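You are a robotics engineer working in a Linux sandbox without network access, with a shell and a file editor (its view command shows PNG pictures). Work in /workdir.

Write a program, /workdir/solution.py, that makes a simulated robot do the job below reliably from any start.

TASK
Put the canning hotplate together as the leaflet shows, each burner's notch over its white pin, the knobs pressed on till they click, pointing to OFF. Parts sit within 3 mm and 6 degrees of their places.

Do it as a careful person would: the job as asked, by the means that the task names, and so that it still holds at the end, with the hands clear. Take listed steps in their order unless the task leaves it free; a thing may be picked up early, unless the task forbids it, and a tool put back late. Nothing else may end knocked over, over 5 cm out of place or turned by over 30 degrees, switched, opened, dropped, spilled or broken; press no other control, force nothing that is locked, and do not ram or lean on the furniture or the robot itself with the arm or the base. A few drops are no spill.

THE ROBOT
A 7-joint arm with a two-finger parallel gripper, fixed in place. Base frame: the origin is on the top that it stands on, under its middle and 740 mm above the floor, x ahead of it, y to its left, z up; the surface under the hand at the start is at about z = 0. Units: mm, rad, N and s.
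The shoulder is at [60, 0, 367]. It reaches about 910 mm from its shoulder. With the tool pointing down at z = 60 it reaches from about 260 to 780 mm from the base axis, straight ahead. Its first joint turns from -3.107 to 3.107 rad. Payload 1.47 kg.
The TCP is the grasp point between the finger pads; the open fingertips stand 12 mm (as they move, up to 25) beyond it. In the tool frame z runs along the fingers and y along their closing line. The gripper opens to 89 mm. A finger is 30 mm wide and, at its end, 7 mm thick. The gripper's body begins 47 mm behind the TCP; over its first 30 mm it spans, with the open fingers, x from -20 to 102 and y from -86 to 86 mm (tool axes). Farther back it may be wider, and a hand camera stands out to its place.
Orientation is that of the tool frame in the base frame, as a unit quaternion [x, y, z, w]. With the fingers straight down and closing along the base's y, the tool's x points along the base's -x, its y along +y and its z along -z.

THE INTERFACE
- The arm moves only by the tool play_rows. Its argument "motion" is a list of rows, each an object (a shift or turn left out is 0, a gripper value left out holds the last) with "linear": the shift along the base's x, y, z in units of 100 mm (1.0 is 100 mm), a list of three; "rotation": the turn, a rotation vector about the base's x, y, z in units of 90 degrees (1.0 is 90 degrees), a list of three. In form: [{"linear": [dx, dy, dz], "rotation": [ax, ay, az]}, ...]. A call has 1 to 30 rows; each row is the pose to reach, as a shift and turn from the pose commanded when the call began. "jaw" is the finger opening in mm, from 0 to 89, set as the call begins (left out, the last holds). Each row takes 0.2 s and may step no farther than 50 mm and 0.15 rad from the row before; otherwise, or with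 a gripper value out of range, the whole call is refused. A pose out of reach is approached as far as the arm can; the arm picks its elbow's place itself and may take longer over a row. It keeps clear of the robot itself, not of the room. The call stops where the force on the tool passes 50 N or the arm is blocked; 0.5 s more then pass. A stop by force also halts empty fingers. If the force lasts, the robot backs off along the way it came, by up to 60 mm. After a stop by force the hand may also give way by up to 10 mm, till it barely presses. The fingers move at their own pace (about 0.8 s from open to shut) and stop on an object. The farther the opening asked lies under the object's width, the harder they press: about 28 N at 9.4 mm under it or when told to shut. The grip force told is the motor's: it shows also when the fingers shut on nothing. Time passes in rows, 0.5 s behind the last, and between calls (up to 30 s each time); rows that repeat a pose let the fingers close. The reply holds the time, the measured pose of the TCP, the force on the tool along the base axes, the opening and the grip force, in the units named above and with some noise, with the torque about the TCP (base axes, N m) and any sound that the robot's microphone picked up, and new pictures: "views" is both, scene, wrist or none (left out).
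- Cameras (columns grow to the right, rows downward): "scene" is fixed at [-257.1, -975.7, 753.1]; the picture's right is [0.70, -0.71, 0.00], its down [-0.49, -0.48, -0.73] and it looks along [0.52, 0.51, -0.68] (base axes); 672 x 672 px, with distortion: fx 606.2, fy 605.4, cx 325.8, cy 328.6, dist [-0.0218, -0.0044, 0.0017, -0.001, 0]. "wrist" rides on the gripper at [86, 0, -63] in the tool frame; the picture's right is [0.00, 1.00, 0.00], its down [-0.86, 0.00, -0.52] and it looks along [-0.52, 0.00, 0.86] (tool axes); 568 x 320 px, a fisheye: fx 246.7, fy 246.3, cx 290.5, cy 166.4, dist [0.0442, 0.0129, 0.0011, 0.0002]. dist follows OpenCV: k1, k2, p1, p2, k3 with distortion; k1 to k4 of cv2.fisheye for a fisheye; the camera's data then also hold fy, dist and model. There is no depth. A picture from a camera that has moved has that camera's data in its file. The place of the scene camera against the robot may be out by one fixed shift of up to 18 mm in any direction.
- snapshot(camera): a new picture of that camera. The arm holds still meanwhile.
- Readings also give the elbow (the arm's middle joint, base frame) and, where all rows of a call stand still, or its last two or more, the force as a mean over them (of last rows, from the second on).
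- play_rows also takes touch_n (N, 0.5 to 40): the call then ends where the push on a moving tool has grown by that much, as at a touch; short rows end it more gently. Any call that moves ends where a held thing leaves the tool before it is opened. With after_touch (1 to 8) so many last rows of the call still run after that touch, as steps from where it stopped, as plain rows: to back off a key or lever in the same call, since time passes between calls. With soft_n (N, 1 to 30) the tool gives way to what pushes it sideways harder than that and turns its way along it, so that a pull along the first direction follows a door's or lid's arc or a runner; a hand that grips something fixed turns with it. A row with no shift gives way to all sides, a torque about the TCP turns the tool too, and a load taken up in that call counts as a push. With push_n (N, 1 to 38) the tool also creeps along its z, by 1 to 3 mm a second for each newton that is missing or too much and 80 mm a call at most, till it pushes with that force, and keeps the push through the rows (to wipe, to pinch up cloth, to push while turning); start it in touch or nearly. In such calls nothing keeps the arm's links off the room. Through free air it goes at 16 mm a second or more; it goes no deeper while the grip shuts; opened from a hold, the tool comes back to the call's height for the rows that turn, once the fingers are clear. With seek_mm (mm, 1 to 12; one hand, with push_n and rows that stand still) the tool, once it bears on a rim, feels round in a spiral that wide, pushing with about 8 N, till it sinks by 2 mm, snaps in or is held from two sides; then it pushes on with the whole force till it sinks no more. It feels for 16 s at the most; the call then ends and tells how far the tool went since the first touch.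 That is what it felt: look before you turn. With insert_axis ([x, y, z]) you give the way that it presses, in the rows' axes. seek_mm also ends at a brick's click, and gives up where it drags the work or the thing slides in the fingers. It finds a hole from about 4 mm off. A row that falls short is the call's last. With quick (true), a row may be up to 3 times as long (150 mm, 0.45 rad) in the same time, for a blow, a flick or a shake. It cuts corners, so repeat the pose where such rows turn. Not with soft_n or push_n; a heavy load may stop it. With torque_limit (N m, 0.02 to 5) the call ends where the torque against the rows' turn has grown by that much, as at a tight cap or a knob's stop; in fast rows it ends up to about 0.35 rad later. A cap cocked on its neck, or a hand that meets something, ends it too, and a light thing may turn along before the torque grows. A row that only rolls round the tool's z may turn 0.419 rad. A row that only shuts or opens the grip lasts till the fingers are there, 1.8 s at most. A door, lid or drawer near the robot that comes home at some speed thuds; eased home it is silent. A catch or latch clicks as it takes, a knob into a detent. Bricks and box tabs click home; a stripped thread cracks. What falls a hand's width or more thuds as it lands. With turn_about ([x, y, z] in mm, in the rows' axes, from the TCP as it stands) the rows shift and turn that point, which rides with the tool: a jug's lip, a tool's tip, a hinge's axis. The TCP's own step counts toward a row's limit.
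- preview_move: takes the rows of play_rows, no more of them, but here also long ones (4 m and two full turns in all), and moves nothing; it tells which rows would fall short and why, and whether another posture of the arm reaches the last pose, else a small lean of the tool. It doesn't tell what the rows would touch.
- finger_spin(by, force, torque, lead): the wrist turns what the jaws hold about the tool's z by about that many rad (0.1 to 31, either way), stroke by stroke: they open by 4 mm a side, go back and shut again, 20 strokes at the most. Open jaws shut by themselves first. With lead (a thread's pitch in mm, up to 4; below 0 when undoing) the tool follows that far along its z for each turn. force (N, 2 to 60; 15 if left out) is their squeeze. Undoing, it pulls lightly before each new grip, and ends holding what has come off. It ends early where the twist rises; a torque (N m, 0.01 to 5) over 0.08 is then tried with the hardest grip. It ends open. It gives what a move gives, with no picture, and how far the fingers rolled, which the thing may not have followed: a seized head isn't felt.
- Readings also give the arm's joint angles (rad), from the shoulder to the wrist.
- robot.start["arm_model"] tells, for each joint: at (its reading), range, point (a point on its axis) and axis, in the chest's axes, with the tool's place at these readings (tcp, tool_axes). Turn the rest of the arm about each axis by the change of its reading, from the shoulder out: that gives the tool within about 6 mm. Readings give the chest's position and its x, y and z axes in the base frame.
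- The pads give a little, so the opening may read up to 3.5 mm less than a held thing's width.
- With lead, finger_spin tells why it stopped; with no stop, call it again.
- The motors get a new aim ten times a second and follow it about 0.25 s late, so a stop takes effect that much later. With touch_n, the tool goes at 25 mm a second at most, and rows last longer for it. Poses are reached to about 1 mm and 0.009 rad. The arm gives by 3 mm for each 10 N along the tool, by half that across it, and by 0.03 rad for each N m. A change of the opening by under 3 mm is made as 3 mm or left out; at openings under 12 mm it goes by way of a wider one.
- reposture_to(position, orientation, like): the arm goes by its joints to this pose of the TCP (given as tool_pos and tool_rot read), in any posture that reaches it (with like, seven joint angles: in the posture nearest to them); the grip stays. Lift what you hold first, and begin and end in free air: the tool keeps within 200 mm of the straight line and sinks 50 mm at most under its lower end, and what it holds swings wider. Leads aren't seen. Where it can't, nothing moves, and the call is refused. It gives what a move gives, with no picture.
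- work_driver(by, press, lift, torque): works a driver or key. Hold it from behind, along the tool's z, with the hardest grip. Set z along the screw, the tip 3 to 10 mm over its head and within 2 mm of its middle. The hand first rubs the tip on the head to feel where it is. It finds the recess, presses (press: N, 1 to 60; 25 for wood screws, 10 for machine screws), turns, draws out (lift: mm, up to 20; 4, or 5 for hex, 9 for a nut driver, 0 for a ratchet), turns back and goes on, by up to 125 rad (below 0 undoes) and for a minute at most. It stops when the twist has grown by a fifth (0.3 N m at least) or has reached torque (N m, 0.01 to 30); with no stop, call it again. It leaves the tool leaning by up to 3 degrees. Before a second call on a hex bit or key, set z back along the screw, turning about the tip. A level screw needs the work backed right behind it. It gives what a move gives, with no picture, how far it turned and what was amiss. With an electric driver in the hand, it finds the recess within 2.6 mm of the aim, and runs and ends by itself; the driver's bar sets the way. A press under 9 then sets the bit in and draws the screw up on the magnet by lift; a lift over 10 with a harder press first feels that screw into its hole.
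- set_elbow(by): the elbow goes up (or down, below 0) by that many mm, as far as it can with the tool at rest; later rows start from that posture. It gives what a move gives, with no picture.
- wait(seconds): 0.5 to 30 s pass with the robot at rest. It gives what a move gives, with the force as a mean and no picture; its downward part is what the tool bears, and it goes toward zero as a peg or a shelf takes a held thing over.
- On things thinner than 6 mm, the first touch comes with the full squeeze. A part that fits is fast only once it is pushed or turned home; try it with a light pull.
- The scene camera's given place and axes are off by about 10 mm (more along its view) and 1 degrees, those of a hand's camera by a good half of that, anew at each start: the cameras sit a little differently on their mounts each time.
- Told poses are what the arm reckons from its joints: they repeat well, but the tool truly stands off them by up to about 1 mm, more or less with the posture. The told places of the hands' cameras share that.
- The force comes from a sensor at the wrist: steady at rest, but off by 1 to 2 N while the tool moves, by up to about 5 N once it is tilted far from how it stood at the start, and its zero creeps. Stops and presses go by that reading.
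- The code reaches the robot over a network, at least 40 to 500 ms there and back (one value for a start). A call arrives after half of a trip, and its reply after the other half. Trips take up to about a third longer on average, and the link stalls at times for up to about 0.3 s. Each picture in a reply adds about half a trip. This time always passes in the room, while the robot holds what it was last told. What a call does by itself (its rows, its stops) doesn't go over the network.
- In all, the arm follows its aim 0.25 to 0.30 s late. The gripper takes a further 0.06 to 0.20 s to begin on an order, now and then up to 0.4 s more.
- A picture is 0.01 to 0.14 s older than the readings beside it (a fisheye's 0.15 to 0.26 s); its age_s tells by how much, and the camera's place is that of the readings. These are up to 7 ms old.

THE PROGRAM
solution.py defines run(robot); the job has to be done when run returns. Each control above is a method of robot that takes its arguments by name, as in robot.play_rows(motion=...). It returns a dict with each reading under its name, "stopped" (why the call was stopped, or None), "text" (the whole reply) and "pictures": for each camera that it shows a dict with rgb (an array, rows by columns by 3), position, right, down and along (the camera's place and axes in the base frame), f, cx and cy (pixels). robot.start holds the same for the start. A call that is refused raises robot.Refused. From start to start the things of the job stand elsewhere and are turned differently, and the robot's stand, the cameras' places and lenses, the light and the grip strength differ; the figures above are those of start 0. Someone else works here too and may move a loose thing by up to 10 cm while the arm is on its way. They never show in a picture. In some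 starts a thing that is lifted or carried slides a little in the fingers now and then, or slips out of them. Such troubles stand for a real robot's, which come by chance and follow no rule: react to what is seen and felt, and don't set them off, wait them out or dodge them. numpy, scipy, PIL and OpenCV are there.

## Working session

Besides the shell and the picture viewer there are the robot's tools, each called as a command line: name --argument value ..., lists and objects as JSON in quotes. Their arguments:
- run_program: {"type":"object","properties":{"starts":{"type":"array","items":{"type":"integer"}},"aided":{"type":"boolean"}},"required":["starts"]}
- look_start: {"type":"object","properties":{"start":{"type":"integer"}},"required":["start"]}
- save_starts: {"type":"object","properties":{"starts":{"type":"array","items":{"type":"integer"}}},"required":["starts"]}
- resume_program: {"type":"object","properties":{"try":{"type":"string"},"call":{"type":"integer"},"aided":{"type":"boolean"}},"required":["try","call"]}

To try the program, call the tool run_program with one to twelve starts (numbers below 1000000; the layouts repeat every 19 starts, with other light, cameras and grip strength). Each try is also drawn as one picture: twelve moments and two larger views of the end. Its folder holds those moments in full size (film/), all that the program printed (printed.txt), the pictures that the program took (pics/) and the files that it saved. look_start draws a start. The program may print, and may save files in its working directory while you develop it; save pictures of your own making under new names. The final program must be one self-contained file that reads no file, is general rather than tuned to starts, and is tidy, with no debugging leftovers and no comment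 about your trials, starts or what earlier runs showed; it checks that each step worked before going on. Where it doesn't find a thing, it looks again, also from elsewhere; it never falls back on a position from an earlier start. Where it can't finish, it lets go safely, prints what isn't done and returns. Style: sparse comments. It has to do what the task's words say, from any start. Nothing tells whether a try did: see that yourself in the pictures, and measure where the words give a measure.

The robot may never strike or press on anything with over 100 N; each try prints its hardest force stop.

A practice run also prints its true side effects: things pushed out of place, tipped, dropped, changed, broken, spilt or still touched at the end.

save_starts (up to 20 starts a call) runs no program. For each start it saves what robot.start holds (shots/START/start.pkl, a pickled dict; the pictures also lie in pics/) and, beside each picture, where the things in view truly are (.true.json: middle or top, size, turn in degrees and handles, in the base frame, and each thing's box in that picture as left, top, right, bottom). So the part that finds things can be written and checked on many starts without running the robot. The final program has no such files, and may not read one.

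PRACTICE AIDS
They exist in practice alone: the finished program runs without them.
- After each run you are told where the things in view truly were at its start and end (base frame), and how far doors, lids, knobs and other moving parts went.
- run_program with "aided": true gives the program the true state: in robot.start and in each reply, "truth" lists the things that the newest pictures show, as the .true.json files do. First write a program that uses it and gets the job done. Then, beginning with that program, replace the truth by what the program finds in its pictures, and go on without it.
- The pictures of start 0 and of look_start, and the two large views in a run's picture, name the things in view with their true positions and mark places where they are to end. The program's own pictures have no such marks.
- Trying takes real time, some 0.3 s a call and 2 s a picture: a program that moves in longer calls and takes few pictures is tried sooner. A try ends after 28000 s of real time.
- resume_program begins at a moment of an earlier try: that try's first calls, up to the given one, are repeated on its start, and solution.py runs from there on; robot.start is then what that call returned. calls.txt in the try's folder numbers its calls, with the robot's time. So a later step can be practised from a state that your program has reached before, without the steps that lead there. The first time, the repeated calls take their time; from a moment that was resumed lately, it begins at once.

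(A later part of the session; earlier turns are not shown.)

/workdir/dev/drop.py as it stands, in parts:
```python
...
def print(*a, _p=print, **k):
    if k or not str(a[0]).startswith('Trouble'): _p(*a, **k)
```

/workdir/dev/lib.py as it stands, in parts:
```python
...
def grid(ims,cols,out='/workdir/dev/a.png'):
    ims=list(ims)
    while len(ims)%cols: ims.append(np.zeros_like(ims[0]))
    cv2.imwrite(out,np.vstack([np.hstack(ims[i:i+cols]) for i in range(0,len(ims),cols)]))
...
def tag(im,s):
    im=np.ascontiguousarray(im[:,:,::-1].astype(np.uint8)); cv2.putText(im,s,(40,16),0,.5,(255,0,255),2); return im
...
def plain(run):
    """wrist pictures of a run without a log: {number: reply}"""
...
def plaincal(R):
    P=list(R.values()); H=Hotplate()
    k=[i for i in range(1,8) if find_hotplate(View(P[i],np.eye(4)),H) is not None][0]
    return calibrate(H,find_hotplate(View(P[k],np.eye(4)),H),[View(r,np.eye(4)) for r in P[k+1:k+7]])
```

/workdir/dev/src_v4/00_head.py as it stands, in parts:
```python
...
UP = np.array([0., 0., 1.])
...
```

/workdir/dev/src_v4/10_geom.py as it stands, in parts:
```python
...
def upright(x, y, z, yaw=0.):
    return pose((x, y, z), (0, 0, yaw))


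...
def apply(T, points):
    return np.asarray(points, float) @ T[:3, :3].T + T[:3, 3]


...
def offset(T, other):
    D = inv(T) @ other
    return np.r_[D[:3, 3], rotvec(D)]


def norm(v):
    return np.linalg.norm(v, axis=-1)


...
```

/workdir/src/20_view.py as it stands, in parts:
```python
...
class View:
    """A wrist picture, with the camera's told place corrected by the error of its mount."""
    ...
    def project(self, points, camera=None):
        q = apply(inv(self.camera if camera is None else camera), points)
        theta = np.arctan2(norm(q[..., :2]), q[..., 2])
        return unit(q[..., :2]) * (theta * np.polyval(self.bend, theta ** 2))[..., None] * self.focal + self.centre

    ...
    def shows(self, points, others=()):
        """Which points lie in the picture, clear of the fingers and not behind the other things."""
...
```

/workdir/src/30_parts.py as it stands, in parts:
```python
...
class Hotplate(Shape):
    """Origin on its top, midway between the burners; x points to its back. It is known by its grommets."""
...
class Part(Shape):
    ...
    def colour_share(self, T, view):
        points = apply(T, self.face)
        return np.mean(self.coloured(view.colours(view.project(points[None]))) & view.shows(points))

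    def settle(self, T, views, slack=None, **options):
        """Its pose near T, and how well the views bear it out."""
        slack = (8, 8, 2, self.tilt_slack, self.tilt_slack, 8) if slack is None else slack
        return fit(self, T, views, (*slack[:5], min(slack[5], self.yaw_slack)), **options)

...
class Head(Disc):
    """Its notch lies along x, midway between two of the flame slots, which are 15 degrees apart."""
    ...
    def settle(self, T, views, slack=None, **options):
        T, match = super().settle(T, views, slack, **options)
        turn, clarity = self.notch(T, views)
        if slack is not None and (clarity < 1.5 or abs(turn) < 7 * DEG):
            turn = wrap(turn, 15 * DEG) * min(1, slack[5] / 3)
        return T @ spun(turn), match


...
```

View /workdir/dev/a.png

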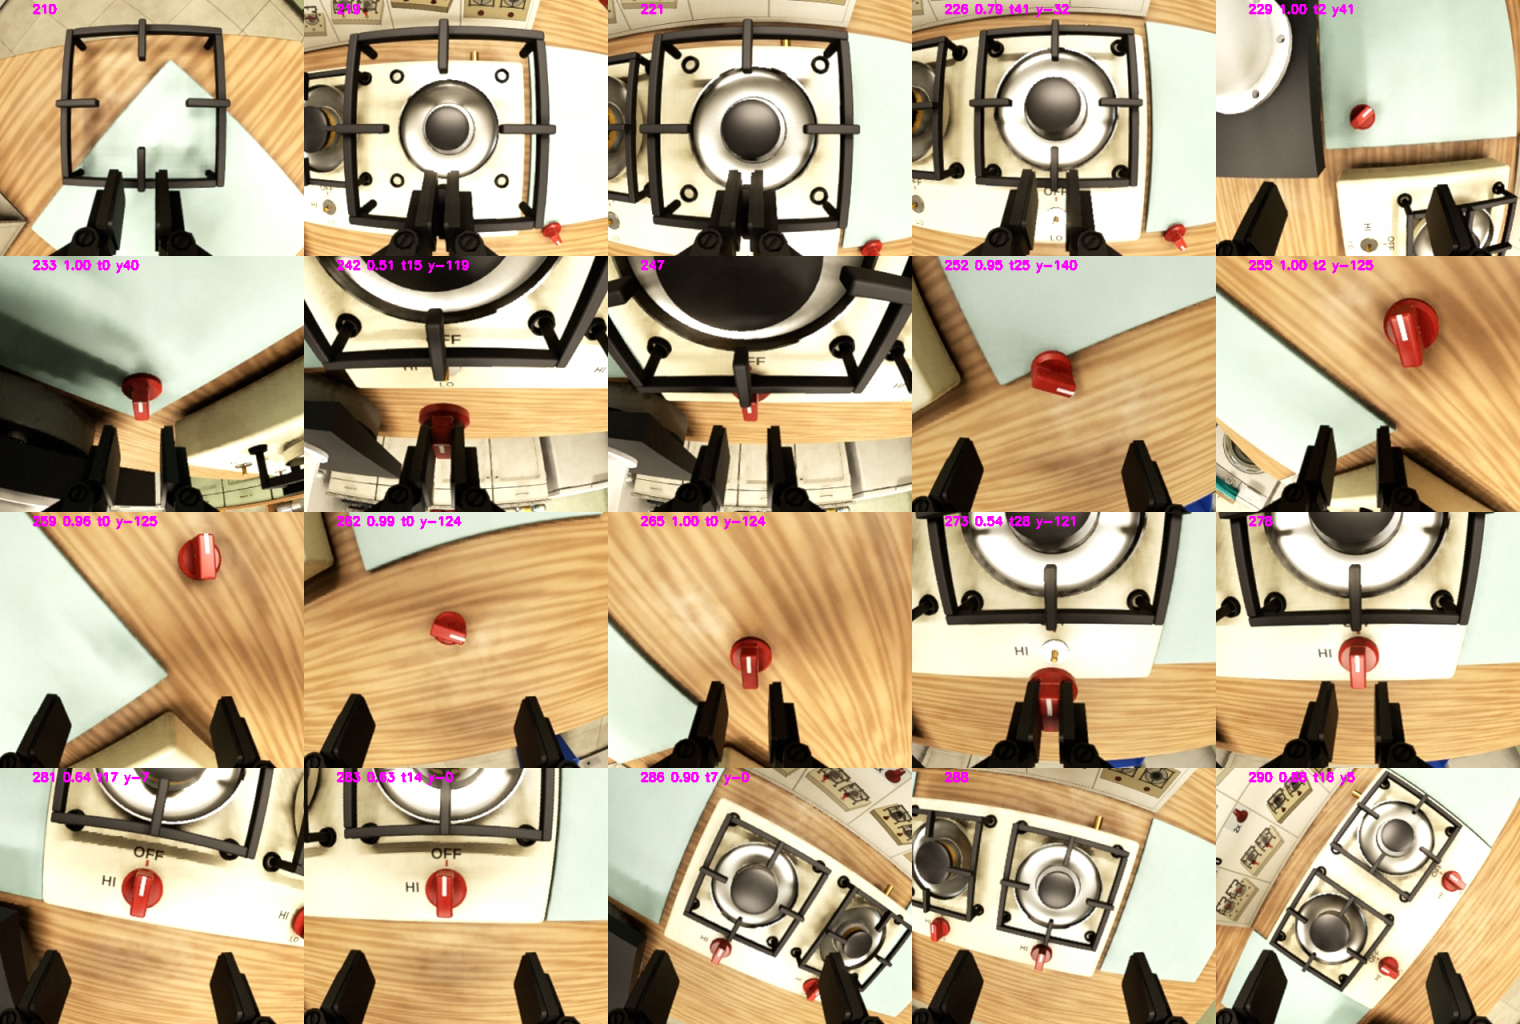

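run_program --starts '[121,123,124,125,126,127,129,130,141,147,5003,770011]'

```text
start 121: the program ran to its end; ended at 537 s after 228 calls; force stops 0; side effects: none; picture: runs/041_start121/film.png
truly, at the start (base frame, mm): canning hotplate middle [289.0, -337.0, 40.0], turned -90.0 degrees; drip ring middle [187.0, 55.0, 16.0], turned -90.0 degrees; large burner head middle [264.0, -580.0, 19.0], turned 103.0 degrees; large burner cap middle [366.0, -80.0, 16.0], turned -168.0 degrees; pan support middle [377.0, 47.0, 32.0], turned -168.0 degrees; drip ring middle [160.0, -749.0, 16.0], turned -39.0 degrees; small burner head middle [285.0, -80.0, 19.0], turned -55.0 degrees; small burner cap middle [380.0, -580.0, 16.0], turned -90.0 degrees; pan support middle [373.0, -745.0, 28.0], turned -100.0 degrees; canning hotplate knob middle [180.0, -80.0, 21.0], turned -50.0 degrees; canning hotplate knob middle [83.0, -568.0, 13.0], turned -180.0 degrees
truly, at the end (base frame, mm): canning hotplate middle [289.0, -337.0, 40.0], turned -90.0 degrees; drip ring middle [309.0, -252.0, 66.0], turned -166.0 degrees; large burner head middle [309.0, -251.0, 71.0], turned -90.0 degrees; large burner cap middle [309.0, -251.0, 84.0], turned 147.0 degrees; pan support middle [309.0, -250.0, 82.0], turned -180.0 degrees; drip ring middle [309.0, -423.0, 66.0], turned -10.0 degrees; small burner head middle [311.0, -423.0, 71.0], turned -89.0 degrees; small burner cap middle [311.0, -423.0, 84.0], turned -90.0 degrees; pan support middle [310.0, -423.0, 82.0], turned -180.0 degrees; canning hotplate knob middle [198.0, -252.0, 73.0], turned -90.0 degrees; canning hotplate knob middle [199.0, -424.0, 73.0], turned -89.0 degrees; canning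 hotplate leaflet middle [530.0, -330.0, 133.0], turned -90.0 degrees; burner board middle [275.0, 5.0, 4.0], turned -90.0 degrees; second burner board middle [275.0, -665.0, 4.0], turned -90.0 degrees

start 123: the program ran to its end; ended at 468 s after 231 calls; force stops 0; side effects: none; picture: runs/041_start123/film.png
truly, at the start (base frame, mm): canning hotplate middle [270.0, -330.0, 40.0], turned -90.0 degrees; drip ring middle [187.0, 55.0, 16.0], turned -90.0 degrees; large burner head middle [285.0, -580.0, 19.0], turned -125.0 degrees; large burner cap middle [385.0, -96.0, 16.0], turned -1.0 degrees; pan support middle [397.0, 71.0, 28.0], turned -78.0 degrees; drip ring middle [202.0, -727.0, 16.0], turned -159.0 degrees; small burner head middle [264.0, -102.0, 19.0], turned -131.0 degrees; small burner cap middle [387.0, -593.0, 16.0], turned -46.0 degrees; pan support middle [374.0, -722.0, 28.0], turned -179.0 degrees; canning hotplate knob middle [180.0, -80.0, 21.0], turned -50.0 degrees; canning hotplate knob middle [199.0, -574.0, 21.0], turned 135.0 degrees; canning hotplate leaflet middle [530.0, -330.0, 133.0], turned -90.0 degrees; yellow napkin middle [541.0, 122.0, 21.0], its own corners [[591.0, 221.0, 6.0], [539.0, 141.0, 1.0], [532.0, 23.0, 1.0], [547.0, 140.0, 64.0]], 17% lying open; burner board middle [275.0, 5.0, 4.0], turned -90.0 degrees
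truly, at the end (base frame, mm): canning hotplate middle [270.0, -330.0, 40.0], turned -90.0 degrees; drip ring middle [290.0, -244.0, 66.0], turned -164.0 degrees; large burner cap middle [290.0, -244.0, 84.0], turned -14.0 degrees; pan support middle [290.0, -244.0, 82.0], turned 180.0 degrees; drip ring middle [290.0, -417.0, 66.0], turned -145.0 degrees; small burner head middle [290.0, -416.0, 71.0], turned -90.0 degrees; small burner cap middle [290.0, -416.0, 84.0], turned -47.0 degrees; pan support middle [290.0, -417.0, 82.0], turned -90.0 degrees; canning hotplate knob middle [179.0, -244.0, 73.0], turned -91.0 degrees; canning hotplate knob middle [179.0, -416.0, 73.0], turned -90.0 degrees; canning hotplate leaflet middle [530.0, -330.0, 133.0], turned -90.0 degrees; burner board middle [275.0, 5.0, 4.0], turned -90.0 degrees

start 124: the program ran to its end; ended at 452 s after 221 calls; force stops 0; side effects: none; picture: runs/041_start124/film.png
truly, at the start (base frame, mm): canning hotplate middle [270.0, -330.0, 40.0], turned -90.0 degrees; drip ring middle [187.0, 55.0, 16.0], turned -90.0 degrees; large burner head middle [237.0, -570.0, 19.0], turned 161.0 degrees; large burner cap middle [395.0, -65.0, 16.0], turned 82.0 degrees; pan support middle [364.0, 102.0, 28.0], turned -76.0 degrees; drip ring middle [145.0, -752.0, 16.0], turned 126.0 degrees; small burner head middle [285.0, -80.0, 19.0], turned -55.0 degrees; small burner cap middle [351.0, -600.0, 16.0], turned -79.0 degrees; pan support middle [397.0, -745.0, 28.0], turned -129.0 degrees; canning hotplate knob middle [180.0, -80.0, 21.0], turned -50.0 degrees; canning hotplate knob middle [75.0, -591.0, 13.0], turned -168.0 degrees
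truly, at the end (base frame, mm): canning hotplate middle [270.0, -330.0, 40.0], turned -90.0 degrees; drip ring middle [291.0, -244.0, 66.0], turned -164.0 degrees; large burner cap middle [289.0, -245.0, 84.0], turned 37.0 degrees; pan support middle [290.0, -245.0, 82.0], turned -180.0 degrees; drip ring middle [289.0, -416.0, 66.0], turned 156.0 degrees; small burner head middle [290.0, -416.0, 71.0], turned -91.0 degrees; small burner cap middle [290.0, -416.0, 84.0], turned -78.0 degrees; pan support middle [290.0, -416.0, 82.0], turned -90.0 degrees; canning hotplate knob middle [179.0, -244.0, 73.0], turned -90.0 degrees; canning hotplate knob middle [179.0, -416.0, 73.0], turned -89.0 degrees; canning hotplate leaflet middle [530.0, -330.0, 133.0], turned -90.0 degrees; burner board middle [275.0, 5.0, 4.0], turned -90.0 degrees

start 125: the program ran to its end; ended at 450 s after 222 calls; force stops 1, the hardest at 58 N; side effects: none; picture: runs/041_start125/film.png
truly, at the start (base frame, mm): canning hotplate middle [270.0, -330.0, 40.0], turned -90.0 degrees; drip ring middle [187.0, 55.0, 16.0], turned -90.0 degrees; large burner head middle [274.0, -590.0, 19.0], turned -122.0 degrees; large burner cap middle [380.0, -80.0, 16.0], turned -90.0 degrees; pan support middle [425.0, 61.0, 28.0], turned 77.0 degrees; drip ring middle [152.0, -720.0, 16.0], turned 75.0 degrees; small burner head middle [311.0, -113.0, 19.0], turned 3.0 degrees; small burner cap middle [369.0, -585.0, 16.0], turned -87.0 degrees; pan support middle [420.0, -698.0, 28.0], turned 4.0 degrees; canning hotplate knob middle [256.0, -82.0, 21.0], turned 9.0 degrees; canning hotplate knob middle [169.0, -595.0, 21.0], turned -127.0 degrees; canning hotplate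 leaflet middle [535.0, -321.0, 133.0], turned -90.0 degrees
truly, at the end (base frame, mm): canning hotplate middle [270.0, -330.0, 40.0], turned -90.0 degrees; drip ring middle [290.0, -244.0, 66.0], turned -165.0 degrees; large burner head middle [290.0, -244.0, 71.0], turned -91.0 degrees; large burner cap middle [289.0, -245.0, 84.0], turned -136.0 degrees; pan support middle [290.0, -244.0, 82.0], turned 0.0 degrees; drip ring middle [290.0, -417.0, 66.0], turned 89.0 degrees; small burner head middle [290.0, -416.0, 71.0], turned -89.0 degrees; small burner cap middle [290.0, -416.0, 84.0], turned -87.0 degrees; pan support middle [290.0, -416.0, 82.0], turned 0.0 degrees; canning hotplate knob middle [179.0, -244.0, 73.0], turned -89.0 degrees; canning hotplate knob middle [179.0, -416.0, 73.0], turned -90.0 degrees; canning hotplate leaflet middle [535.0, -321.0, 133.0], turned -90.0 degrees; burner board middle [275.0, 5.0, 4.0], turned -90.0 degrees

start 126: the program ran to its end; ended at 451 s after 221 calls; force stops 0; side effects: none; picture: runs/041_start126/film.png
truly, at the start (base frame, mm): canning hotplate middle [332.0, -187.0, 40.0], turned -91.0 degrees; drip ring middle [237.0, 205.0, 16.0], turned -90.0 degrees; large burner head middle [335.0, -430.0, 19.0], turned -125.0 degrees; large burner cap middle [430.0, 70.0, 16.0], turned -90.0 degrees; pan support middle [484.0, 214.0, 28.0], turned -95.0 degrees; drip ring middle [183.0, -576.0, 16.0], turned 48.0 degrees; small burner head middle [335.0, 70.0, 19.0], turned -55.0 degrees; small burner cap middle [430.0, -430.0, 16.0], turned -90.0 degrees; pan support middle [438.0, -589.0, 28.0], turned -121.0 degrees; canning hotplate knob middle [230.0, 70.0, 21.0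], turned -50.0 degrees; canning hotplate knob middle [222.0, -438.0, 21.0], turned 157.0 degrees; second burner board middle [325.0, -515.0, 4.0], turned -90.0 degrees
truly, at the end (base frame, mm): canning hotplate middle [332.0, -187.0, 40.0], turned -91.0 degrees; drip ring middle [354.0, -101.0, 66.0], turned -167.0 degrees; large burner head middle [353.0, -101.0, 71.0], turned -91.0 degrees; large burner cap middle [353.0, -102.0, 84.0], turned -121.0 degrees; pan support middle [353.0, -101.0, 82.0], turned 179.0 degrees; drip ring middle [350.0, -274.0, 66.0], turned 78.0 degrees; small burner head middle [351.0, -273.0, 71.0], turned -91.0 degrees; small burner cap middle [351.0, -273.0, 84.0], turned -91.0 degrees; pan support middle [351.0, -273.0, 82.0], turned -91.0 degrees; canning hotplate knob middle [242.0, -100.0, 73.0], turned -91.0 degrees; canning hotplate knob middle [240.0, -272.0, 73.0], turned -91.0 degrees; canning hotplate leaflet middle [585.0, -157.0, 133.0], turned -91.0 degrees; second burner board middle [325.0, -515.0, 4.0], turned -90.0 degrees; burner board middle [325.0, 155.0, 4.0], turned -90.0 degrees

start 127: the program ran to its end; ended at 503 s after 226 calls; force stops 0; side effects: none; picture: runs/041_start127/film.png
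truly, at the start (base frame, mm): canning hotplate middle [278.0, -233.0, 40.0], turned -91.0 degrees; drip ring middle [187.0, 155.0, 16.0], turned -90.0 degrees; large burner head middle [285.0, -480.0, 19.0], turned -125.0 degrees; large burner cap middle [407.0, 31.0, 16.0], turned 9.0 degrees; pan support middle [367.0, 207.0, 28.0], turned 47.0 degrees; drip ring middle [180.0, -607.0, 16.0], turned 81.0 degrees; small burner head middle [285.0, 20.0, 19.0], turned -55.0 degrees; small burner cap middle [380.0, -480.0, 16.0], turned -90.0 degrees; pan support middle [374.0, -652.0, 28.0], turned -108.0 degrees; canning hotplate knob middle [180.0, 20.0, 21.0], turned -50.0 degrees; canning hotplate knob middle [161.0, -504.0, 21.0], turned 33.0 degrees; second burner board middle [275.0, -565.0, 4.0], turned -90.0 degrees
truly, at the end (base frame, mm): canning hotplate middle [278.0, -233.0, 40.0], turned -91.0 degrees; drip ring middle [301.0, -147.0, 66.0], turned -178.0 degrees; large burner head middle [301.0, -147.0, 71.0], turned -91.0 degrees; large burner cap middle [301.0, -146.0, 84.0], turned -37.0 degrees; pan support middle [301.0, -147.0, 82.0], turned -1.0 degrees; drip ring middle [297.0, -319.0, 66.0], turned 112.0 degrees; small burner head middle [297.0, -319.0, 71.0], turned -93.0 degrees; small burner cap middle [297.0, -320.0, 84.0], turned -76.0 degrees; pan support middle [297.0, -319.0, 82.0], turned -91.0 degrees; canning hotplate knob middle [189.0, -145.0, 73.0], turned -91.0 degrees; canning hotplate knob middle [185.0, -317.0, 73.0], turned -91.0 degrees; canning hotplate leaflet middle [530.0, -230.0, 133.0], turned -90.0 degrees; second burner board middle [275.0, -565.0, 4.0], turned -90.0 degrees; burner board middle [275.0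, 105.0, 4.0], turned -90.0 degrees

start 129: the program ran to its end; ended at 494 s after 236 calls; force stops 0; side effects: none; picture: runs/041_start129/film.png
truly, at the start (base frame, mm): canning hotplate middle [274.0, -334.0, 40.0], turned -89.0 degrees; drip ring middle [187.0, 55.0, 16.0], turned -90.0 degrees; large burner head middle [271.0, -606.0, 19.0], turned -151.0 degrees; large burner cap middle [383.0, -64.0, 16.0], turned -76.0 degrees; pan support middle [365.0, 127.0, 28.0], turned -168.0 degrees; drip ring middle [115.0, -695.0, 15.0], turned -4.0 degrees; small burner head middle [289.0, -108.0, 19.0], turned 70.0 degrees; small burner cap middle [379.0, -564.0, 16.0], turned -89.0 degrees; pan support middle [388.0, -755.0, 28.0], turned -39.0 degrees; canning hotplate knob middle [180.0, -80.0, 21.0], turned -50.0 degrees; canning hotplate knob middle [68.0, -567.0, 13.0], turned 38.0 degrees; canning hotplate leaflet middle [530.0, -330.0, 133.0], turned -90.0 degrees; burner board middle [275.0, 5.0, 4.0], turned -90.0 degrees
truly, at the end (base frame, mm): canning hotplate middle [274.0, -334.0, 40.0], turned -89.0 degrees; drip ring middle [294.0, -248.0, 66.0], turned -165.0 degrees; large burner head middle [294.0, -248.0, 71.0], turned -90.0 degrees; large burner cap middle [293.0, -247.0, 84.0], turned -124.0 degrees; pan support middle [294.0, -248.0, 82.0], turned 90.0 degrees; drip ring middle [296.0, -419.0, 66.0], turned 26.0 degrees; small burner head middle [296.0, -420.0, 71.0], turned -90.0 degrees; small burner cap middle [296.0, -421.0, 84.0], turned -89.0 degrees; pan support middle [295.0, -421.0, 82.0], turned 1.0 degrees; canning hotplate knob middle [183.0, -249.0, 73.0], turned -90.0 degrees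; canning hotplate knob middle [184.0, -421.0, 73.0], turned -90.0 degrees; canning hotplate leaflet middle [530.0, -330.0, 133.0], turned -90.0 degrees; burner board middle [275.0, 5.0, 4.0], turned -90.0 degrees
Trouble: the large burner cap was not gripped

start 130: the program ran to its end; ended at 476 s after 223 calls; force stops 0; side effects: none; picture: runs/041_start130/film.png
truly, at the start (base frame, mm): canning hotplate middle [270.0, -330.0, 40.0], turned -90.0 degrees; drip ring middle [187.0, 55.0, 16.0], turned -90.0 degrees; large burner head middle [276.0, -562.0, 19.0], turned 25.0 degrees; large burner cap middle [408.0, -21.0, 16.0], turned -103.0 degrees; pan support middle [412.0, 118.0, 28.0], turned 161.0 degrees; drip ring middle [207.0, -716.0, 16.0], turned 0.0 degrees; small burner head middle [260.0, -65.0, 19.0], turned 149.0 degrees; small burner cap middle [359.0, -586.0, 16.0], turned 26.0 degrees; pan support middle [390.0, -743.0, 28.0], turned -141.0 degrees; canning hotplate knob middle [180.0, -80.0, 21.0], turned -50.0 degrees; canning hotplate knob middle [180.0, -580.0, 21.0], turned -130.0 degrees; canning hotplate leaflet middle [530.0, -344.0, 133.0], turned -90.0 degrees; second burner board middle [275.0, -665.0, 4.0], turned -90.0 degrees
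truly, at the end (base frame, mm): canning hotplate middle [270.0, -330.0, 40.0], turned -90.0 degrees; drip ring middle [290.0, -244.0, 66.0], turned -164.0 degrees; large burner head middle [290.0, -244.0, 71.0], turned -88.0 degrees; large burner cap middle [289.0, -244.0, 84.0], turned -148.0 degrees; pan support middle [291.0, -244.0, 82.0], turned 90.0 degrees; drip ring middle [290.0, -416.0, 66.0], turned 15.0 degrees; small burner head middle [291.0, -416.0, 71.0], turned -90.0 degrees; small burner cap middle [290.0, -416.0, 84.0], turned 26.0 degrees; pan support middle [290.0, -417.0, 82.0], turned -90.0 degrees; canning hotplate knob middle [179.0, -244.0, 73.0], turned -91.0 degrees; canning hotplate knob middle [179.0, -416.0, 73.0], turned -90.0 degrees; canning hotplate leaflet middle [530.0, -344.0, 133.0], turned -90.0 degrees; burner board middle [275.0, 5.0, 4.0], turned -90.0 degrees

start 141: the program ran to its end; ended at 526 s after 241 calls; force stops 0; side effects: none; picture: runs/041_start141/film.png
truly, at the start (base frame, mm): canning hotplate middle [284.0, -340.0, 40.0], turned -91.0 degrees; drip ring middle [187.0, 55.0, 16.0], turned -90.0 degrees; large burner head middle [305.0, -627.0, 19.0], turned -102.0 degrees; large burner cap middle [380.0, -80.0, 16.0], turned -90.0 degrees; pan support middle [381.0, 117.0, 28.0], turned -152.0 degrees; drip ring middle [130.0, -717.0, 16.0], turned 65.0 degrees; small burner head middle [276.0, -104.0, 19.0], turned 83.0 degrees; small burner cap middle [380.0, -580.0, 16.0], turned -90.0 degrees; pan support middle [357.0, -772.0, 28.0], turned -58.0 degrees; canning hotplate knob middle [180.0, -80.0, 21.0], turned -50.0 degrees; canning hotplate knob middle [114.0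, -568.0, 18.0], turned 59.0 degrees; canning hotplate leaflet middle [530.0, -330.0, 133.0], turned -90.0 degrees
truly, at the end (base frame, mm): canning hotplate middle [284.0, -340.0, 40.0], turned -90.0 degrees; drip ring middle [306.0, -255.0, 66.0], turned -168.0 degrees; large burner head middle [305.0, -255.0, 71.0], turned -94.0 degrees; large burner cap middle [305.0, -254.0, 84.0], turned -169.0 degrees; pan support middle [305.0, -255.0, 82.0], turned 180.0 degrees; drip ring middle [304.0, -426.0, 66.0], turned 95.0 degrees; small burner head middle [304.0, -426.0, 71.0], turned -89.0 degrees; small burner cap middle [303.0, -426.0, 84.0], turned -89.0 degrees; pan support middle [304.0, -427.0, 82.0], turned -1.0 degrees; canning hotplate knob middle [194.0, -254.0, 73.0], turned -91.0 degrees; canning hotplate knob middle [192.0, -426.0, 73.0], turned -91.0 degrees; canning hotplate leaflet middle [530.0, -330.0, 133.0], turned -90.0 degrees; burner board middle [275.0, 5.0, 4.0], turned -90.0 degrees; second burner board middle [275.0, -665.0, 4.0], turned -90.0 degrees
Trouble: the small burner cap slipped out of the fingers

start 147: the program ran to its end; ended at 494 s after 223 calls; force stops 0; side effects: none; picture: runs/041_start147/film.png
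truly, at the start (base frame, mm): canning hotplate middle [270.0, -330.0, 40.0], turned -90.0 degrees; drip ring middle [187.0, 55.0, 16.0], turned -90.0 degrees; large burner head middle [279.0, -568.0, 19.0], turned 75.0 degrees; large burner cap middle [359.0, -78.0, 16.0], turned -117.0 degrees; pan support middle [401.0, 65.0, 28.0], turned -18.0 degrees; drip ring middle [172.0, -708.0, 16.0], turned -126.0 degrees; small burner head middle [274.0, -69.0, 19.0], turned -106.0 degrees; small burner cap middle [415.0, -599.0, 16.0], turned 159.0 degrees; pan support middle [413.0, -740.0, 28.0], turned 131.0 degrees; canning hotplate knob middle [180.0, -80.0, 21.0], turned -50.0 degrees; canning hotplate knob middle [116.0, -585.0, 18.0], turned 128.0 degrees; second burner board middle [275.0, -665.0, 4.0], turned -90.0 degrees
truly, at the end (base frame, mm): canning hotplate middle [270.0, -330.0, 40.0], turned -90.0 degrees; drip ring middle [290.0, -244.0, 66.0], turned -165.0 degrees; large burner head middle [290.0, -245.0, 71.0], turned -90.0 degrees; large burner cap middle [290.0, -244.0, 84.0], turned -162.0 degrees; pan support middle [290.0, -244.0, 82.0], turned -90.0 degrees; drip ring middle [290.0, -416.0, 66.0], turned -111.0 degrees; small burner head middle [290.0, -417.0, 71.0], turned -91.0 degrees; small burner cap middle [290.0, -416.0, 84.0], turned 144.0 degrees; pan support middle [290.0, -416.0, 82.0], turned -180.0 degrees; canning hotplate knob middle [179.0, -244.0, 73.0], turned -91.0 degrees; canning hotplate knob middle [179.0, -416.0, 73.0], turned -90.0 degrees; canning hotplate leaflet middle [530.0, -330.0, 133.0], turned -90.0 degrees; burner board middle [275.0, 5.0, 4.0], turned -90.0 degrees

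start 5003: the program ran to its end; ended at 488 s after 218 calls; force stops 0; side effects: none; picture: runs/041_start5003/film.png
truly, at the start (base frame, mm): canning hotplate middle [283.0, -341.0, 40.0], turned -89.0 degrees; drip ring middle [187.0, 55.0, 16.0], turned -90.0 degrees; large burner head middle [285.0, -580.0, 19.0], turned -125.0 degrees; large burner cap middle [380.0, -80.0, 16.0], turned -90.0 degrees; pan support middle [385.0, 110.0, 28.0], turned -24.0 degrees; drip ring middle [165.0, -748.0, 16.0], turned -180.0 degrees; small burner head middle [257.0, -99.0, 19.0], turned 9.0 degrees; small burner cap middle [380.0, -580.0, 16.0], turned -90.0 degrees; pan support middle [348.0, -713.0, 32.0], turned -90.0 degrees; canning hotplate knob middle [180.0, -80.0, 21.0], turned -50.0 degrees; canning hotplate knob middle [198.0, -592.0, 21.0], turned 71.0 degrees; canning hotplate leaflet middle [530.0, -330.0, 133.0], turned -90.0 degrees; burner board middle [275.0, 5.0, 4.0], turned -90.0 degrees; yellow napkin middle [541.0, 122.0, 21.0], its own corners [[591.0, 221.0, 6.0], [539.0, 141.0, 1.0], [532.0, 23.0, 1.0], [547.0, 140.0, 64.0]], 17% lying open
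truly, at the end (base frame, mm): canning hotplate middle [283.0, -341.0, 40.0], turned -89.0 degrees; drip ring middle [302.0, -255.0, 66.0], turned -164.0 degrees; large burner head middle [303.0, -255.0, 71.0], turned -89.0 degrees; large burner cap middle [303.0, -255.0, 84.0], turned -134.0 degrees; pan support middle [302.0, -254.0, 82.0], turned -89.0 degrees; drip ring middle [305.0, -426.0, 66.0], turned -164.0 degrees; small burner head middle [305.0, -427.0, 71.0], turned -90.0 degrees; small burner cap middle [305.0, -426.0, 84.0], turned -104.0 degrees; pan support middle [305.0, -426.0, 82.0], turned -89.0 degrees; canning hotplate knob middle [191.0, -256.0, 73.0], turned -90.0 degrees; canning hotplate knob middle [194.0, -428.0, 73.0], turned -89.0 degrees; canning hotplate leaflet middle [530.0, -330.0, 133.0], turned -90.0 degrees; burner board middle [275.0, 5.0, 4.0], turned -90.0 degrees; second burner board middle [275.0, -665.0, 4.0], turned -90.0 degrees

start 770011: the program ran to its end; ended at 475 s after 234 calls; force stops 0; side effects: none; picture: runs/041_start770011/film.png
truly, at the start (base frame, mm): canning hotplate middle [270.0, -330.0, 40.0], turned -90.0 degrees; drip ring middle [187.0, 55.0, 16.0], turned -90.0 degrees; large burner head middle [257.0, -577.0, 19.0], turned 168.0 degrees; large burner cap middle [367.0, -36.0, 16.0], turned -29.0 degrees; pan support middle [430.0, 95.0, 28.0], turned 0.0 degrees; drip ring middle [167.0, -744.0, 16.0], turned 92.0 degrees; small burner head middle [267.0, -69.0, 19.0], turned 58.0 degrees; small burner cap middle [346.0, -568.0, 16.0], turned 171.0 degrees; pan support middle [347.0, -766.0, 28.0], turned -11.0 degrees; canning hotplate knob middle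 [180.0, -80.0, 21.0], turned -50.0 degrees; canning hotplate knob middle [32.0, -581.0, 13.0], turned -9.0 degrees; second burner board middle [275.0, -665.0, 4.0], turned -90.0 degrees
truly, at the end (base frame, mm): canning hotplate middle [270.0, -330.0, 40.0], turned -90.0 degrees; drip ring middle [290.0, -244.0, 66.0], turned -165.0 degrees; large burner cap middle [289.0, -245.0, 84.0], turned -70.0 degrees; pan support middle [290.0, -244.0, 82.0], turned -90.0 degrees; drip ring middle [290.0, -416.0, 66.0], turned 107.0 degrees; small burner cap middle [289.0, -416.0, 84.0], turned 171.0 degrees; pan support middle [290.0, -416.0, 82.0], turned -90.0 degrees; canning hotplate knob middle [179.0, -244.0, 73.0], turned -91.0 degrees; canning hotplate knob middle [179.0, -416.0, 73.0], turned -90.0 degrees; canning hotplate leaflet middle [530.0, -330.0, 133.0], turned -90.0 degrees; burner board middle [275.0, 5.0, 4.0], turned -90.0 degrees
Trouble: the large burner cap has moved
```

```bash
cd /workdir/dev; cat > chk3.py <<'EOF'
import numpy as np
D={121:((289,-337,-90),[(309,-252),(309,-251,-90),(309,-251),(309,-250,-180),(198,-252,-90)],[(309,-423),(311,-423,-89),(311,-423),(310,-423,-180),(199,-424,-89)]),
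123:((270,-330,-90),[(290,-244),None,(290,-244),(290,-244,180),(179,-244,-91)],[(290,-417),(290,-416,-90),(290,-416),(290,-417,-90),(179,-416,-90)]),
124:((270,-330,-90),[(291,-244),None,(289,-245),(290,-245,-180),(179,-244,-90)],[(289,-416),(290,-416,-91),(290,-416),(290,-416,-90),(179,-416,-89)]),
125:((270,-330,-90),[(290,-244),(290,-244,-91),(289,-245),(290,-244,0),(179,-244,-89)],[(290,-417),(290,-416,-89),(290,-416),(290,-416,0),(179,-416,-90)]),
126:((332,-187,-91),[(354,-101),(353,-101,-91),(353,-102),(353,-101,179),(242,-100,-91)],[(350,-274),(351,-273,-91),(351,-273),(351,-273,-91),(240,-272,-91)]),
127:((278,-233,-91),[(301,-147),(301,-147,-91),(301,-146),(301,-147,-1),(189,-145,-91)],[(297,-319),(297,-319,-93),(297,-320),(297,-319,-91),(185,-317,-91)]),
129:((274,-334,-89),[(294,-248),(294,-248,-90),(293,-247),(294,-248,90),(183,-249,-90)],[(296,-419),(296,-420,-90),(296,-421),(295,-421,1),(184,-421,-90)]),
130:((270,-330,-90),[(290,-244),(290,-244,-88),(289,-244),(291,-244,90),(179,-244,-91)],[(290,-416),(291,-416,-90),(290,-416),(290,-417,-90),(179,-416,-90)]),
141:((284,-340,-90),[(306,-255),(305,-255,-94),(305,-254),(305,-255,180),(194,-254,-91)],[(304,-426),(304,-426,-89),(303,-426),(304,-427,-1),(192,-426,-91)]),
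147:((270,-330,-90),[(290,-244),(290,-245,-90),(290,-244),(290,-244,-90),(179,-244,-91)],[(290,-416),(290,-417,-91),(290,-416),(290,-416,-180),(179,-416,-90)]),
5003:((283,-341,-89),[(302,-255),(303,-255,-89),(303,-255),(302,-254,-89),(191,-256,-90)],[(305,-426),(305,-427,-90),(305,-426),(305,-426,-89),(194,-428,-89)]),
770011:((270,-330,-90),[(290,-244),None,(289,-245),(290,-244,-90),(179,-244,-91)],[(290,-416),None,(289,-416),(290,-416,-90),(179,-416,-90)])}
EOF
sed -n '/^for n,/,$p' chk.py >> chk3.py; python3 chk3.py
cat > g22.py <<'EOF'
from lib import *
# heads that the end report does not list: measure them in the picture taken right after they were let go
H=[Head('large',28),Head('small',22)]; ims=[]
for run,which in (('040_start115',(0,)),('041_start123',(0,)),('041_start124',(0,)),('041_start770011',(0,1)),('041_start141',(0,))):
    R=plain(run); plate,mount,m=plaincal(R)
    for s in which:
        seat=plate@upright(*Hotplate.seats[s][:2],2,np.pi); best=[]
        for k in R:
            v=View(R[k],mount)
            if norm(v.eye-seat[:3,3])>210 or not v.shows(apply(seat,H[s].face)).mean()>.8 or H[s].colour_share(seat,v)<.7: continue
            T,mm=H[s].settle(seat,[v],(2,2,1.5,2,2,3)); e=offset(seat,T)
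            if mm>.6 and norm(e[:3])<4: best.append((k,mm,e,v,T))
        for k,mm,e,v,T in best[:1]:
            print(run,s,k,round(mm,2),e*[1,1,1,57.3,57.3,57.3])
            c=v.project(apply(T,UP*15)).astype(int); im=cv2.resize(cv2.getRectSubPix(v.image,(150,150),tuple(map(float,c))),(450,450),interpolation=cv2.INTER_CUBIC)
            ims.append(tag(np.clip(im,0,255),f'{run[4:]} {H[s].name}'))
grid(ims,3)
EOF
python3 g22.py; cat ../runs/041_start125/calls.txt | tail -45 | tr '\n' ';'
```

```text
121 worst mm 2.0 worst deg 1.0
123 worst mm 1.0 worst deg 1.0
124 worst mm 1.4 worst deg 1.0
125 worst mm 1.4 worst deg 1.0
126 worst mm 0.8 worst deg 0.0
127 worst mm 2.0 worst deg 2.0
129 worst mm 1.6 worst deg 1.0
130 worst mm 1.0 worst deg 2.0
141 worst mm 2.2 worst deg 4.0
147 worst mm 1.0 worst deg 1.0
5003 worst mm 1.5 worst deg 1.0
770011 worst mm 1.4 worst deg 1.0
040_start115 0 99 0.8 [ 2.13  0.1  -0.71  0.37 -1.19  2.38]
041_start123 0 108 0.79 [ 0.47 -0.62 -0.71 -0.61 -1.15 -1.2 ]
041_start124 0 93 0.75 [ 0.51  0.49 -0.22 -0.17 -0.81  0.38]
041_start770011 0 93 0.88 [ 0.72  0.24 -0.34 -0.21 -0.71 -0.55]
041_start770011 1 114 0.96 [-0.57 -0.35  0.14 -0.3  -0.38 -0.11]
041_start141 0 100 0.84 [ 0.99  0.45 -0.29 -0.23 -1.41 -1.57]
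178 356.2 s play_rows;179 362.9 s reposture_to;180 363.8 s play_rows;181 366.8 s play_rows;182 368.8 s play_rows;183 370.2 s play_rows;184 371.7 s play_rows;185 374.0 s reposture_to;186 376.0 s reposture_to;187 377.0 s reposture_to;188 377.9 s play_rows;189 383.6 s play_rows;190 388.2 s play_rows;191 389.9 s play_rows;192 391.6 s play_rows;193 392.5 s play_rows;194 395.3 s reposture_to;195 396.5 s reposture_to;196 398.0 s play_rows;197 401.6 s play_rows;198 403.5 s reposture_to;199 404.4 s play_rows;200 407.3 s play_rows;201 409.3 s play_rows;202 410.7 s play_rows;203 412.2 s play_rows;204 414.1 s reposture_to;205 415.9 s reposture_to;206 417.5 s play_rows;207 421.4 s play_rows;208 424.7 s play_rows;209 426.0 s play_rows;210 427.7 s play_rows;211 428.6 s play_rows;212 430.6 s reposture_to;213 432.3 s play_rows;214 435.0 s reposture_to;215 436.6 s play_rows;216 438.1 s reposture_to;217 440.4 s reposture_to;218 441.4 s play_rows;219 443.9 s reposture_to;220 445.5 s play_rows;221 448.6 s reposture_to;222 449.4 s play_rows;
```

View /workdir/dev/a.png

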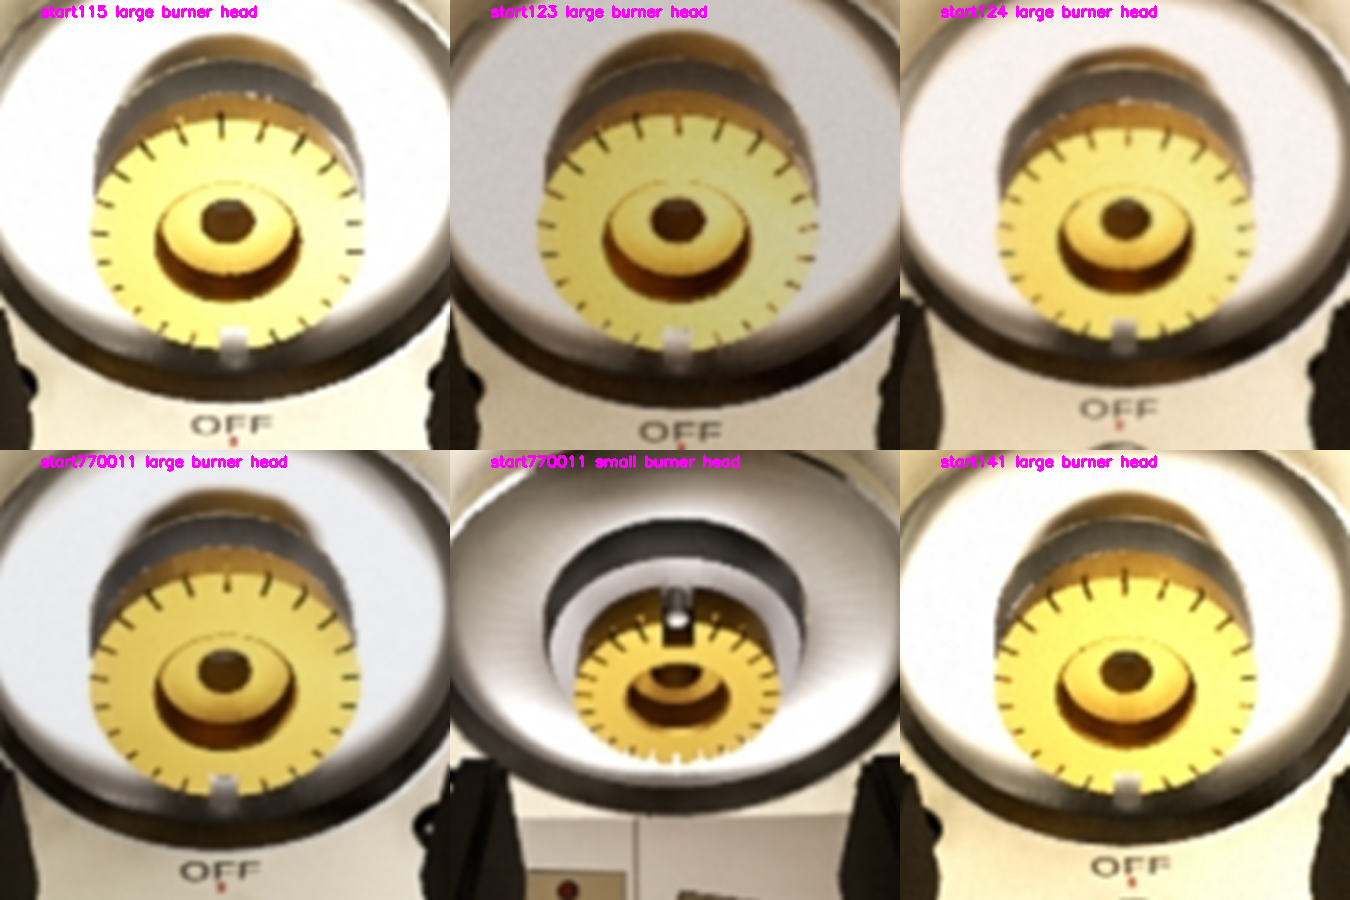

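```bash
cd /workdir; python3 - <<'EOF'
import re
L=[l.split() for l in open('runs/041_start125/calls.txt')]
t=0; out=[]
for n,s,_,name in [l[:4] for l in L]:
    out.append(f"{n}{name[0]}{float(s)-t:.1f}"); t=float(s)
print(' '.join(out))
EOF
cat dev/resume.py | head -20; cat dev/log.py
```

```text
1p1.1 2r3.6 3p0.9 4r1.8 5p0.9 6r3.9 7p0.9 8r2.7 9p0.9 10r1.7 11r1.6 12p0.9 13r3.5 14p0.9 15r2.7 16p0.9 17r2.5 18r2.1 19p0.9 20r5.6 21r1.9 22r1.8 23p0.9 24r5.1 25p0.9 26p2.7 27r2.3 28p0.9 29p2.9 30p1.5 31p0.9 32p1.5 33r1.6 34r1.8 35r2.4 36p1.7 37p6.8 38p1.1 39p1.7 40p0.8 41r2.9 42p1.7 43p2.8 44r1.3 45p1.0 46p3.3 47p1.5 48p0.9 49p1.5 50r1.2 51r2.2 52p0.8 53p7.2 54p1.3 55p1.7 56p0.9 57r2.5 58r0.9 59p1.7 60p2.3 61r4.0 62p0.9 63p3.0 64p1.2 65p1.3 66p1.5 67r1.3 68r2.2 69p0.9 70p5.2 71p1.1 72p1.7 73p0.9 74r2.6 75p1.3 76p2.3 77r2.2 78p0.9 79p3.1 80p1.3 81p1.1 82p1.4 83r5.6 84r1.9 85p0.9 86p1.8 87p0.9 88p5.4 89p1.1 90p1.7 91p0.9 92r1.9 93r1.4 94r1.2 95p1.3 96p2.0 97r1.4 98r1.5 99r1.0 100p0.8 101p2.9 102p1.3 103p1.3 104p1.5 105r1.4 106r2.3 107p1.6 108p5.0 109p1.0 110p1.7 111p0.9 112r3.1 113r0.9 114p1.4 115p2.0 116r2.5 117r2.4 118r1.7 119p0.9 120p2.9 121p1.3 122p2.4 123p1.5 124r1.9 125r2.7 126p0.9 127p5.2 128p1.1 129p1.6 130p0.9 131r1.5 132r1.8 133r1.7 134p1.3 135p5.5 136r3.0 137p0.9 138p3.2 139p1.1 140p0.9 141p2.9 142r2.9 143r1.6 144r2.2 145r1.8 146p0.9 147p3.4 148p0.9 149p4.4 150p1.1 151p1.7 152p0.8 153r1.9 154r2.4 155r1.8 156p2.4 157p5.2 158r2.7 159p0.9 160p3.1 161p1.1 162p0.9 163p2.9 164r4.1 165r3.1 166r1.5 167r1.1 168p0.9 169p2.3 170p0.9 171p4.4 172p1.3 173p1.7 174p0.9 175r3.2 176r1.3 177p1.7 178p3.9 179r6.7 180p0.9 181p3.0 182p2.0 183p1.4 184p1.5 185r2.3 186r2.0 187r1.0 188p0.9 189p5.7 190p4.6 191p1.7 192p1.7 193p0.9 194r2.8 195r1.2 196p1.5 197p3.6 198r1.9 199p0.9 200p2.9 201p2.0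 202p1.4 203p1.5 204r1.9 205r1.8 206p1.6 207p3.9 208p3.3 209p1.3 210p1.7 211p0.9 212r2.0 213p1.7 214r2.7 215p1.6 216r1.5 217r2.3 218p1.0 219r2.5 220p1.6 221r3.1 222p0.8

_run0 = run
def run(robot):
    if 'arm_model' not in robot.start:
        import glob
        for f in sorted(glob.glob('/workdir/runs/0*/log.pkl'), reverse=True):
            L = _pk.load(open(f, 'rb'))
            if any(abs(r['t'] - robot.start['t']) < .3 and norm(np.subtract(r['tool_pos'], robot.start['tool_pos'])) < 1.5 for r in L): break
        else: raise SystemExit('no source')
        print('source', f)
        first = robot.play_rows(motion=[{}], views='wrist')
        robot.start = {**first, **{k: L[0][k] for k in ('arm_model', 'chest position', 'chest axes')}}
        init = Item.__init__
        def upset(s, shape): init(s, shape); s.upset = True
        Item.__init__ = upset
    _run0(robot)


# ---- dev logging
import pickle as _pk, time as _tm, traceback as _tb
class Tap:
    def __init__(s, r): s._r = r; s.log = [s._lite('start', {}, r.start)]; s.start = r.start; s.Refused = r.Refused
    def _lite(s, name, kw, r):
        d = {k: v for k, v in r.items() if k != 'pictures'}
        d['pictures'] = {c: {k: (cv2.imencode('.png', v)[1] if k == 'rgb' else v) for k, v in p.items()} for c, p in (r.get('pictures') or {}).items() if c == 'wrist'}
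        d['call'] = name; d['kw'] = kw; return d
    def __getattr__(s, name):
        def f(**kw):
            
            if len(s.log) > 1800: raise Watchdog()
            r = getattr(s._r, name)(**kw); s.log.append(s._lite(name, kw, r)); return r
        return f
TAP = None
def say(*a):
    print(f"[{len(TAP.log) - 1} t{TAP.log[-1].get('t', 0):.0f}]", *a, file=LOG, flush=True)
def extra(r):
    std = ('t','tool_pos','tool_rot','ft_force','wrist_torque','width','grasp_force','joint angles','elbow','chest position','chest axes',"joints allow a turn about the tool's z of",'truth')
    return [l[:200] for l in r['text'].split('\n') if l.split(':')[0] not in std]
def truth_of(b, item, T):
    c = [t for t in b.arm.reply.get('truth', []) if item.shape.name in t['name']]
    if not c: return ''
    m = apply(T, UP * item.shape.height / 2); t = min(c, key=lambda t: norm(t['centre'] - m))
    y = wrap(heading(T) / DEG - t['yaw'] - (-90 if 'head' in t['name'] else 90), 360 / item.shape.symmetry)
    return f"ERR {m - t['centre']} tilt {t['tilt']}" + (f" yaw {y:.1f}" if item.shape.symmetry < 9 else '')
class Watchdog(BaseException): pass
def _bark(*a): raise Watchdog()
_run = run
def run(robot):
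    global TAP, LOG
    LOG = open('say.txt', 'w')
    np.set_printoptions(precision=1, suppress=True, linewidth=200)
    TAP = Tap(robot); t = _tm.time(); c = _tm.process_time()
    import signal
    try: signal.signal(signal.SIGVTALRM, _bark); signal.setitimer(signal.ITIMER_VIRTUAL, 1800)
    except Exception as e: print('no watchdog', e)
    try: _run(TAP)
    except (Exception, Watchdog): print(_tb.format_exc())
    finally:
        _pk.dump(TAP.log, open('log.pkl', 'wb')); print('calls', len(TAP.log), 'real', round(_tm.time() - t), 'cpu', round(_tm.process_time() - c), 'sim', TAP.log[-1].get('t'))
```

```bash
cd /workdir; cmp solution.py dev/final_v3.py && cat > solution.py <<'EOF'
def run(robot):
    print(robot.start["stopped"])
    print(robot.start["text"][:1100])
EOF
```

```text
(no output)
```

resume_program --try "041_start125" --call 190

```text
start 125: the program ran to its end; ended at 388 s after 0 calls; force stops 1, the hardest at 58 N; side effects: stove knob is still touched; picture: runs/042_start125/film.png
truly, at the start (base frame, mm): canning hotplate middle [270.0, -330.0, 40.0], turned -90.0 degrees; drip ring middle [187.0, 55.0, 16.0], turned -90.0 degrees; large burner head middle [274.0, -590.0, 19.0], turned -122.0 degrees; large burner cap middle [380.0, -80.0, 16.0], turned -90.0 degrees; pan support middle [425.0, 61.0, 28.0], turned 77.0 degrees; drip ring middle [152.0, -720.0, 16.0], turned 75.0 degrees; small burner head middle [311.0, -113.0, 19.0], turned 3.0 degrees; small burner cap middle [369.0, -585.0, 16.0], turned -87.0 degrees; pan support middle [420.0, -698.0, 28.0], turned 4.0 degrees; canning hotplate knob middle [256.0, -82.0, 21.0], turned 9.0 degrees; canning hotplate knob middle [169.0, -595.0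, 21.0], turned -127.0 degrees; canning hotplate leaflet middle [535.0, -321.0, 133.0], turned -90.0 degrees
truly, at the end (base frame, mm): canning hotplate middle [270.0, -330.0, 40.0], turned -90.0 degrees; drip ring middle [290.0, -244.0, 66.0], turned -165.0 degrees; large burner head middle [290.0, -244.0, 71.0], turned -91.0 degrees; large burner cap middle [289.0, -245.0, 84.0], turned -136.0 degrees; pan support middle [290.0, -244.0, 82.0], turned 0.0 degrees; drip ring middle [290.0, -417.0, 66.0], turned 89.0 degrees; small burner head middle [290.0, -416.0, 71.0], turned -89.0 degrees; small burner cap middle [290.0, -416.0, 84.0], turned -87.0 degrees; pan support middle [290.0, -416.0, 82.0], turned 0.0 degrees; canning hotplate knob middle [179.0, -244.0, 73.0], turned -89.0 degrees; canning hotplate knob middle [169.0, -595.0, 21.0], turned -127.0 degrees; burner board middle [275.0, 5.0, 4.0], turned -90.0 degrees; canning hotplate leaflet middle [535.0, -321.0, 133.0], turned -90.0 degrees
stopped in row 10: the force on the tool passed its limit at 58 N (the readings are from after the stop); the commanded pose is now the measured one
t: 388.2
tool_pos: [175.8, -243.8, 97.0]
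tool_rot: [0.997, 0.005, 0.071, -0.003]
ft_force: [-0.1, -3.0, -3.6]
mean force: [-0.57, 1.83, 10.04]
wrist_torque: [-0.03, -0.12, 0.06]
width: 12.1
grasp_force: 28.0
joint angles: [-0.777, -0.028, -0.298, 2.951, 0.665, 0.195, -1.738]
elbow: [79.0, -40.0, 660.9]
joints allow a turn about the tool's z of: [4.712, -1.222]
the tool went since the first touch: [0.0, 0.1, -1.2]
chest position: [-0.0, 0.2, 366.8]
chest axes: [[1.0, 0.0, 0.0], [0.0, 1.0, 0.0], [0.0, 0.0, 1.0]]
heard: snap
stops so far: 1, the hardest at 58 N
stopped in row 10: the force on the tool passed its limit at 58 N (the readings are from after the stop); the commanded pose is now the measured one
```

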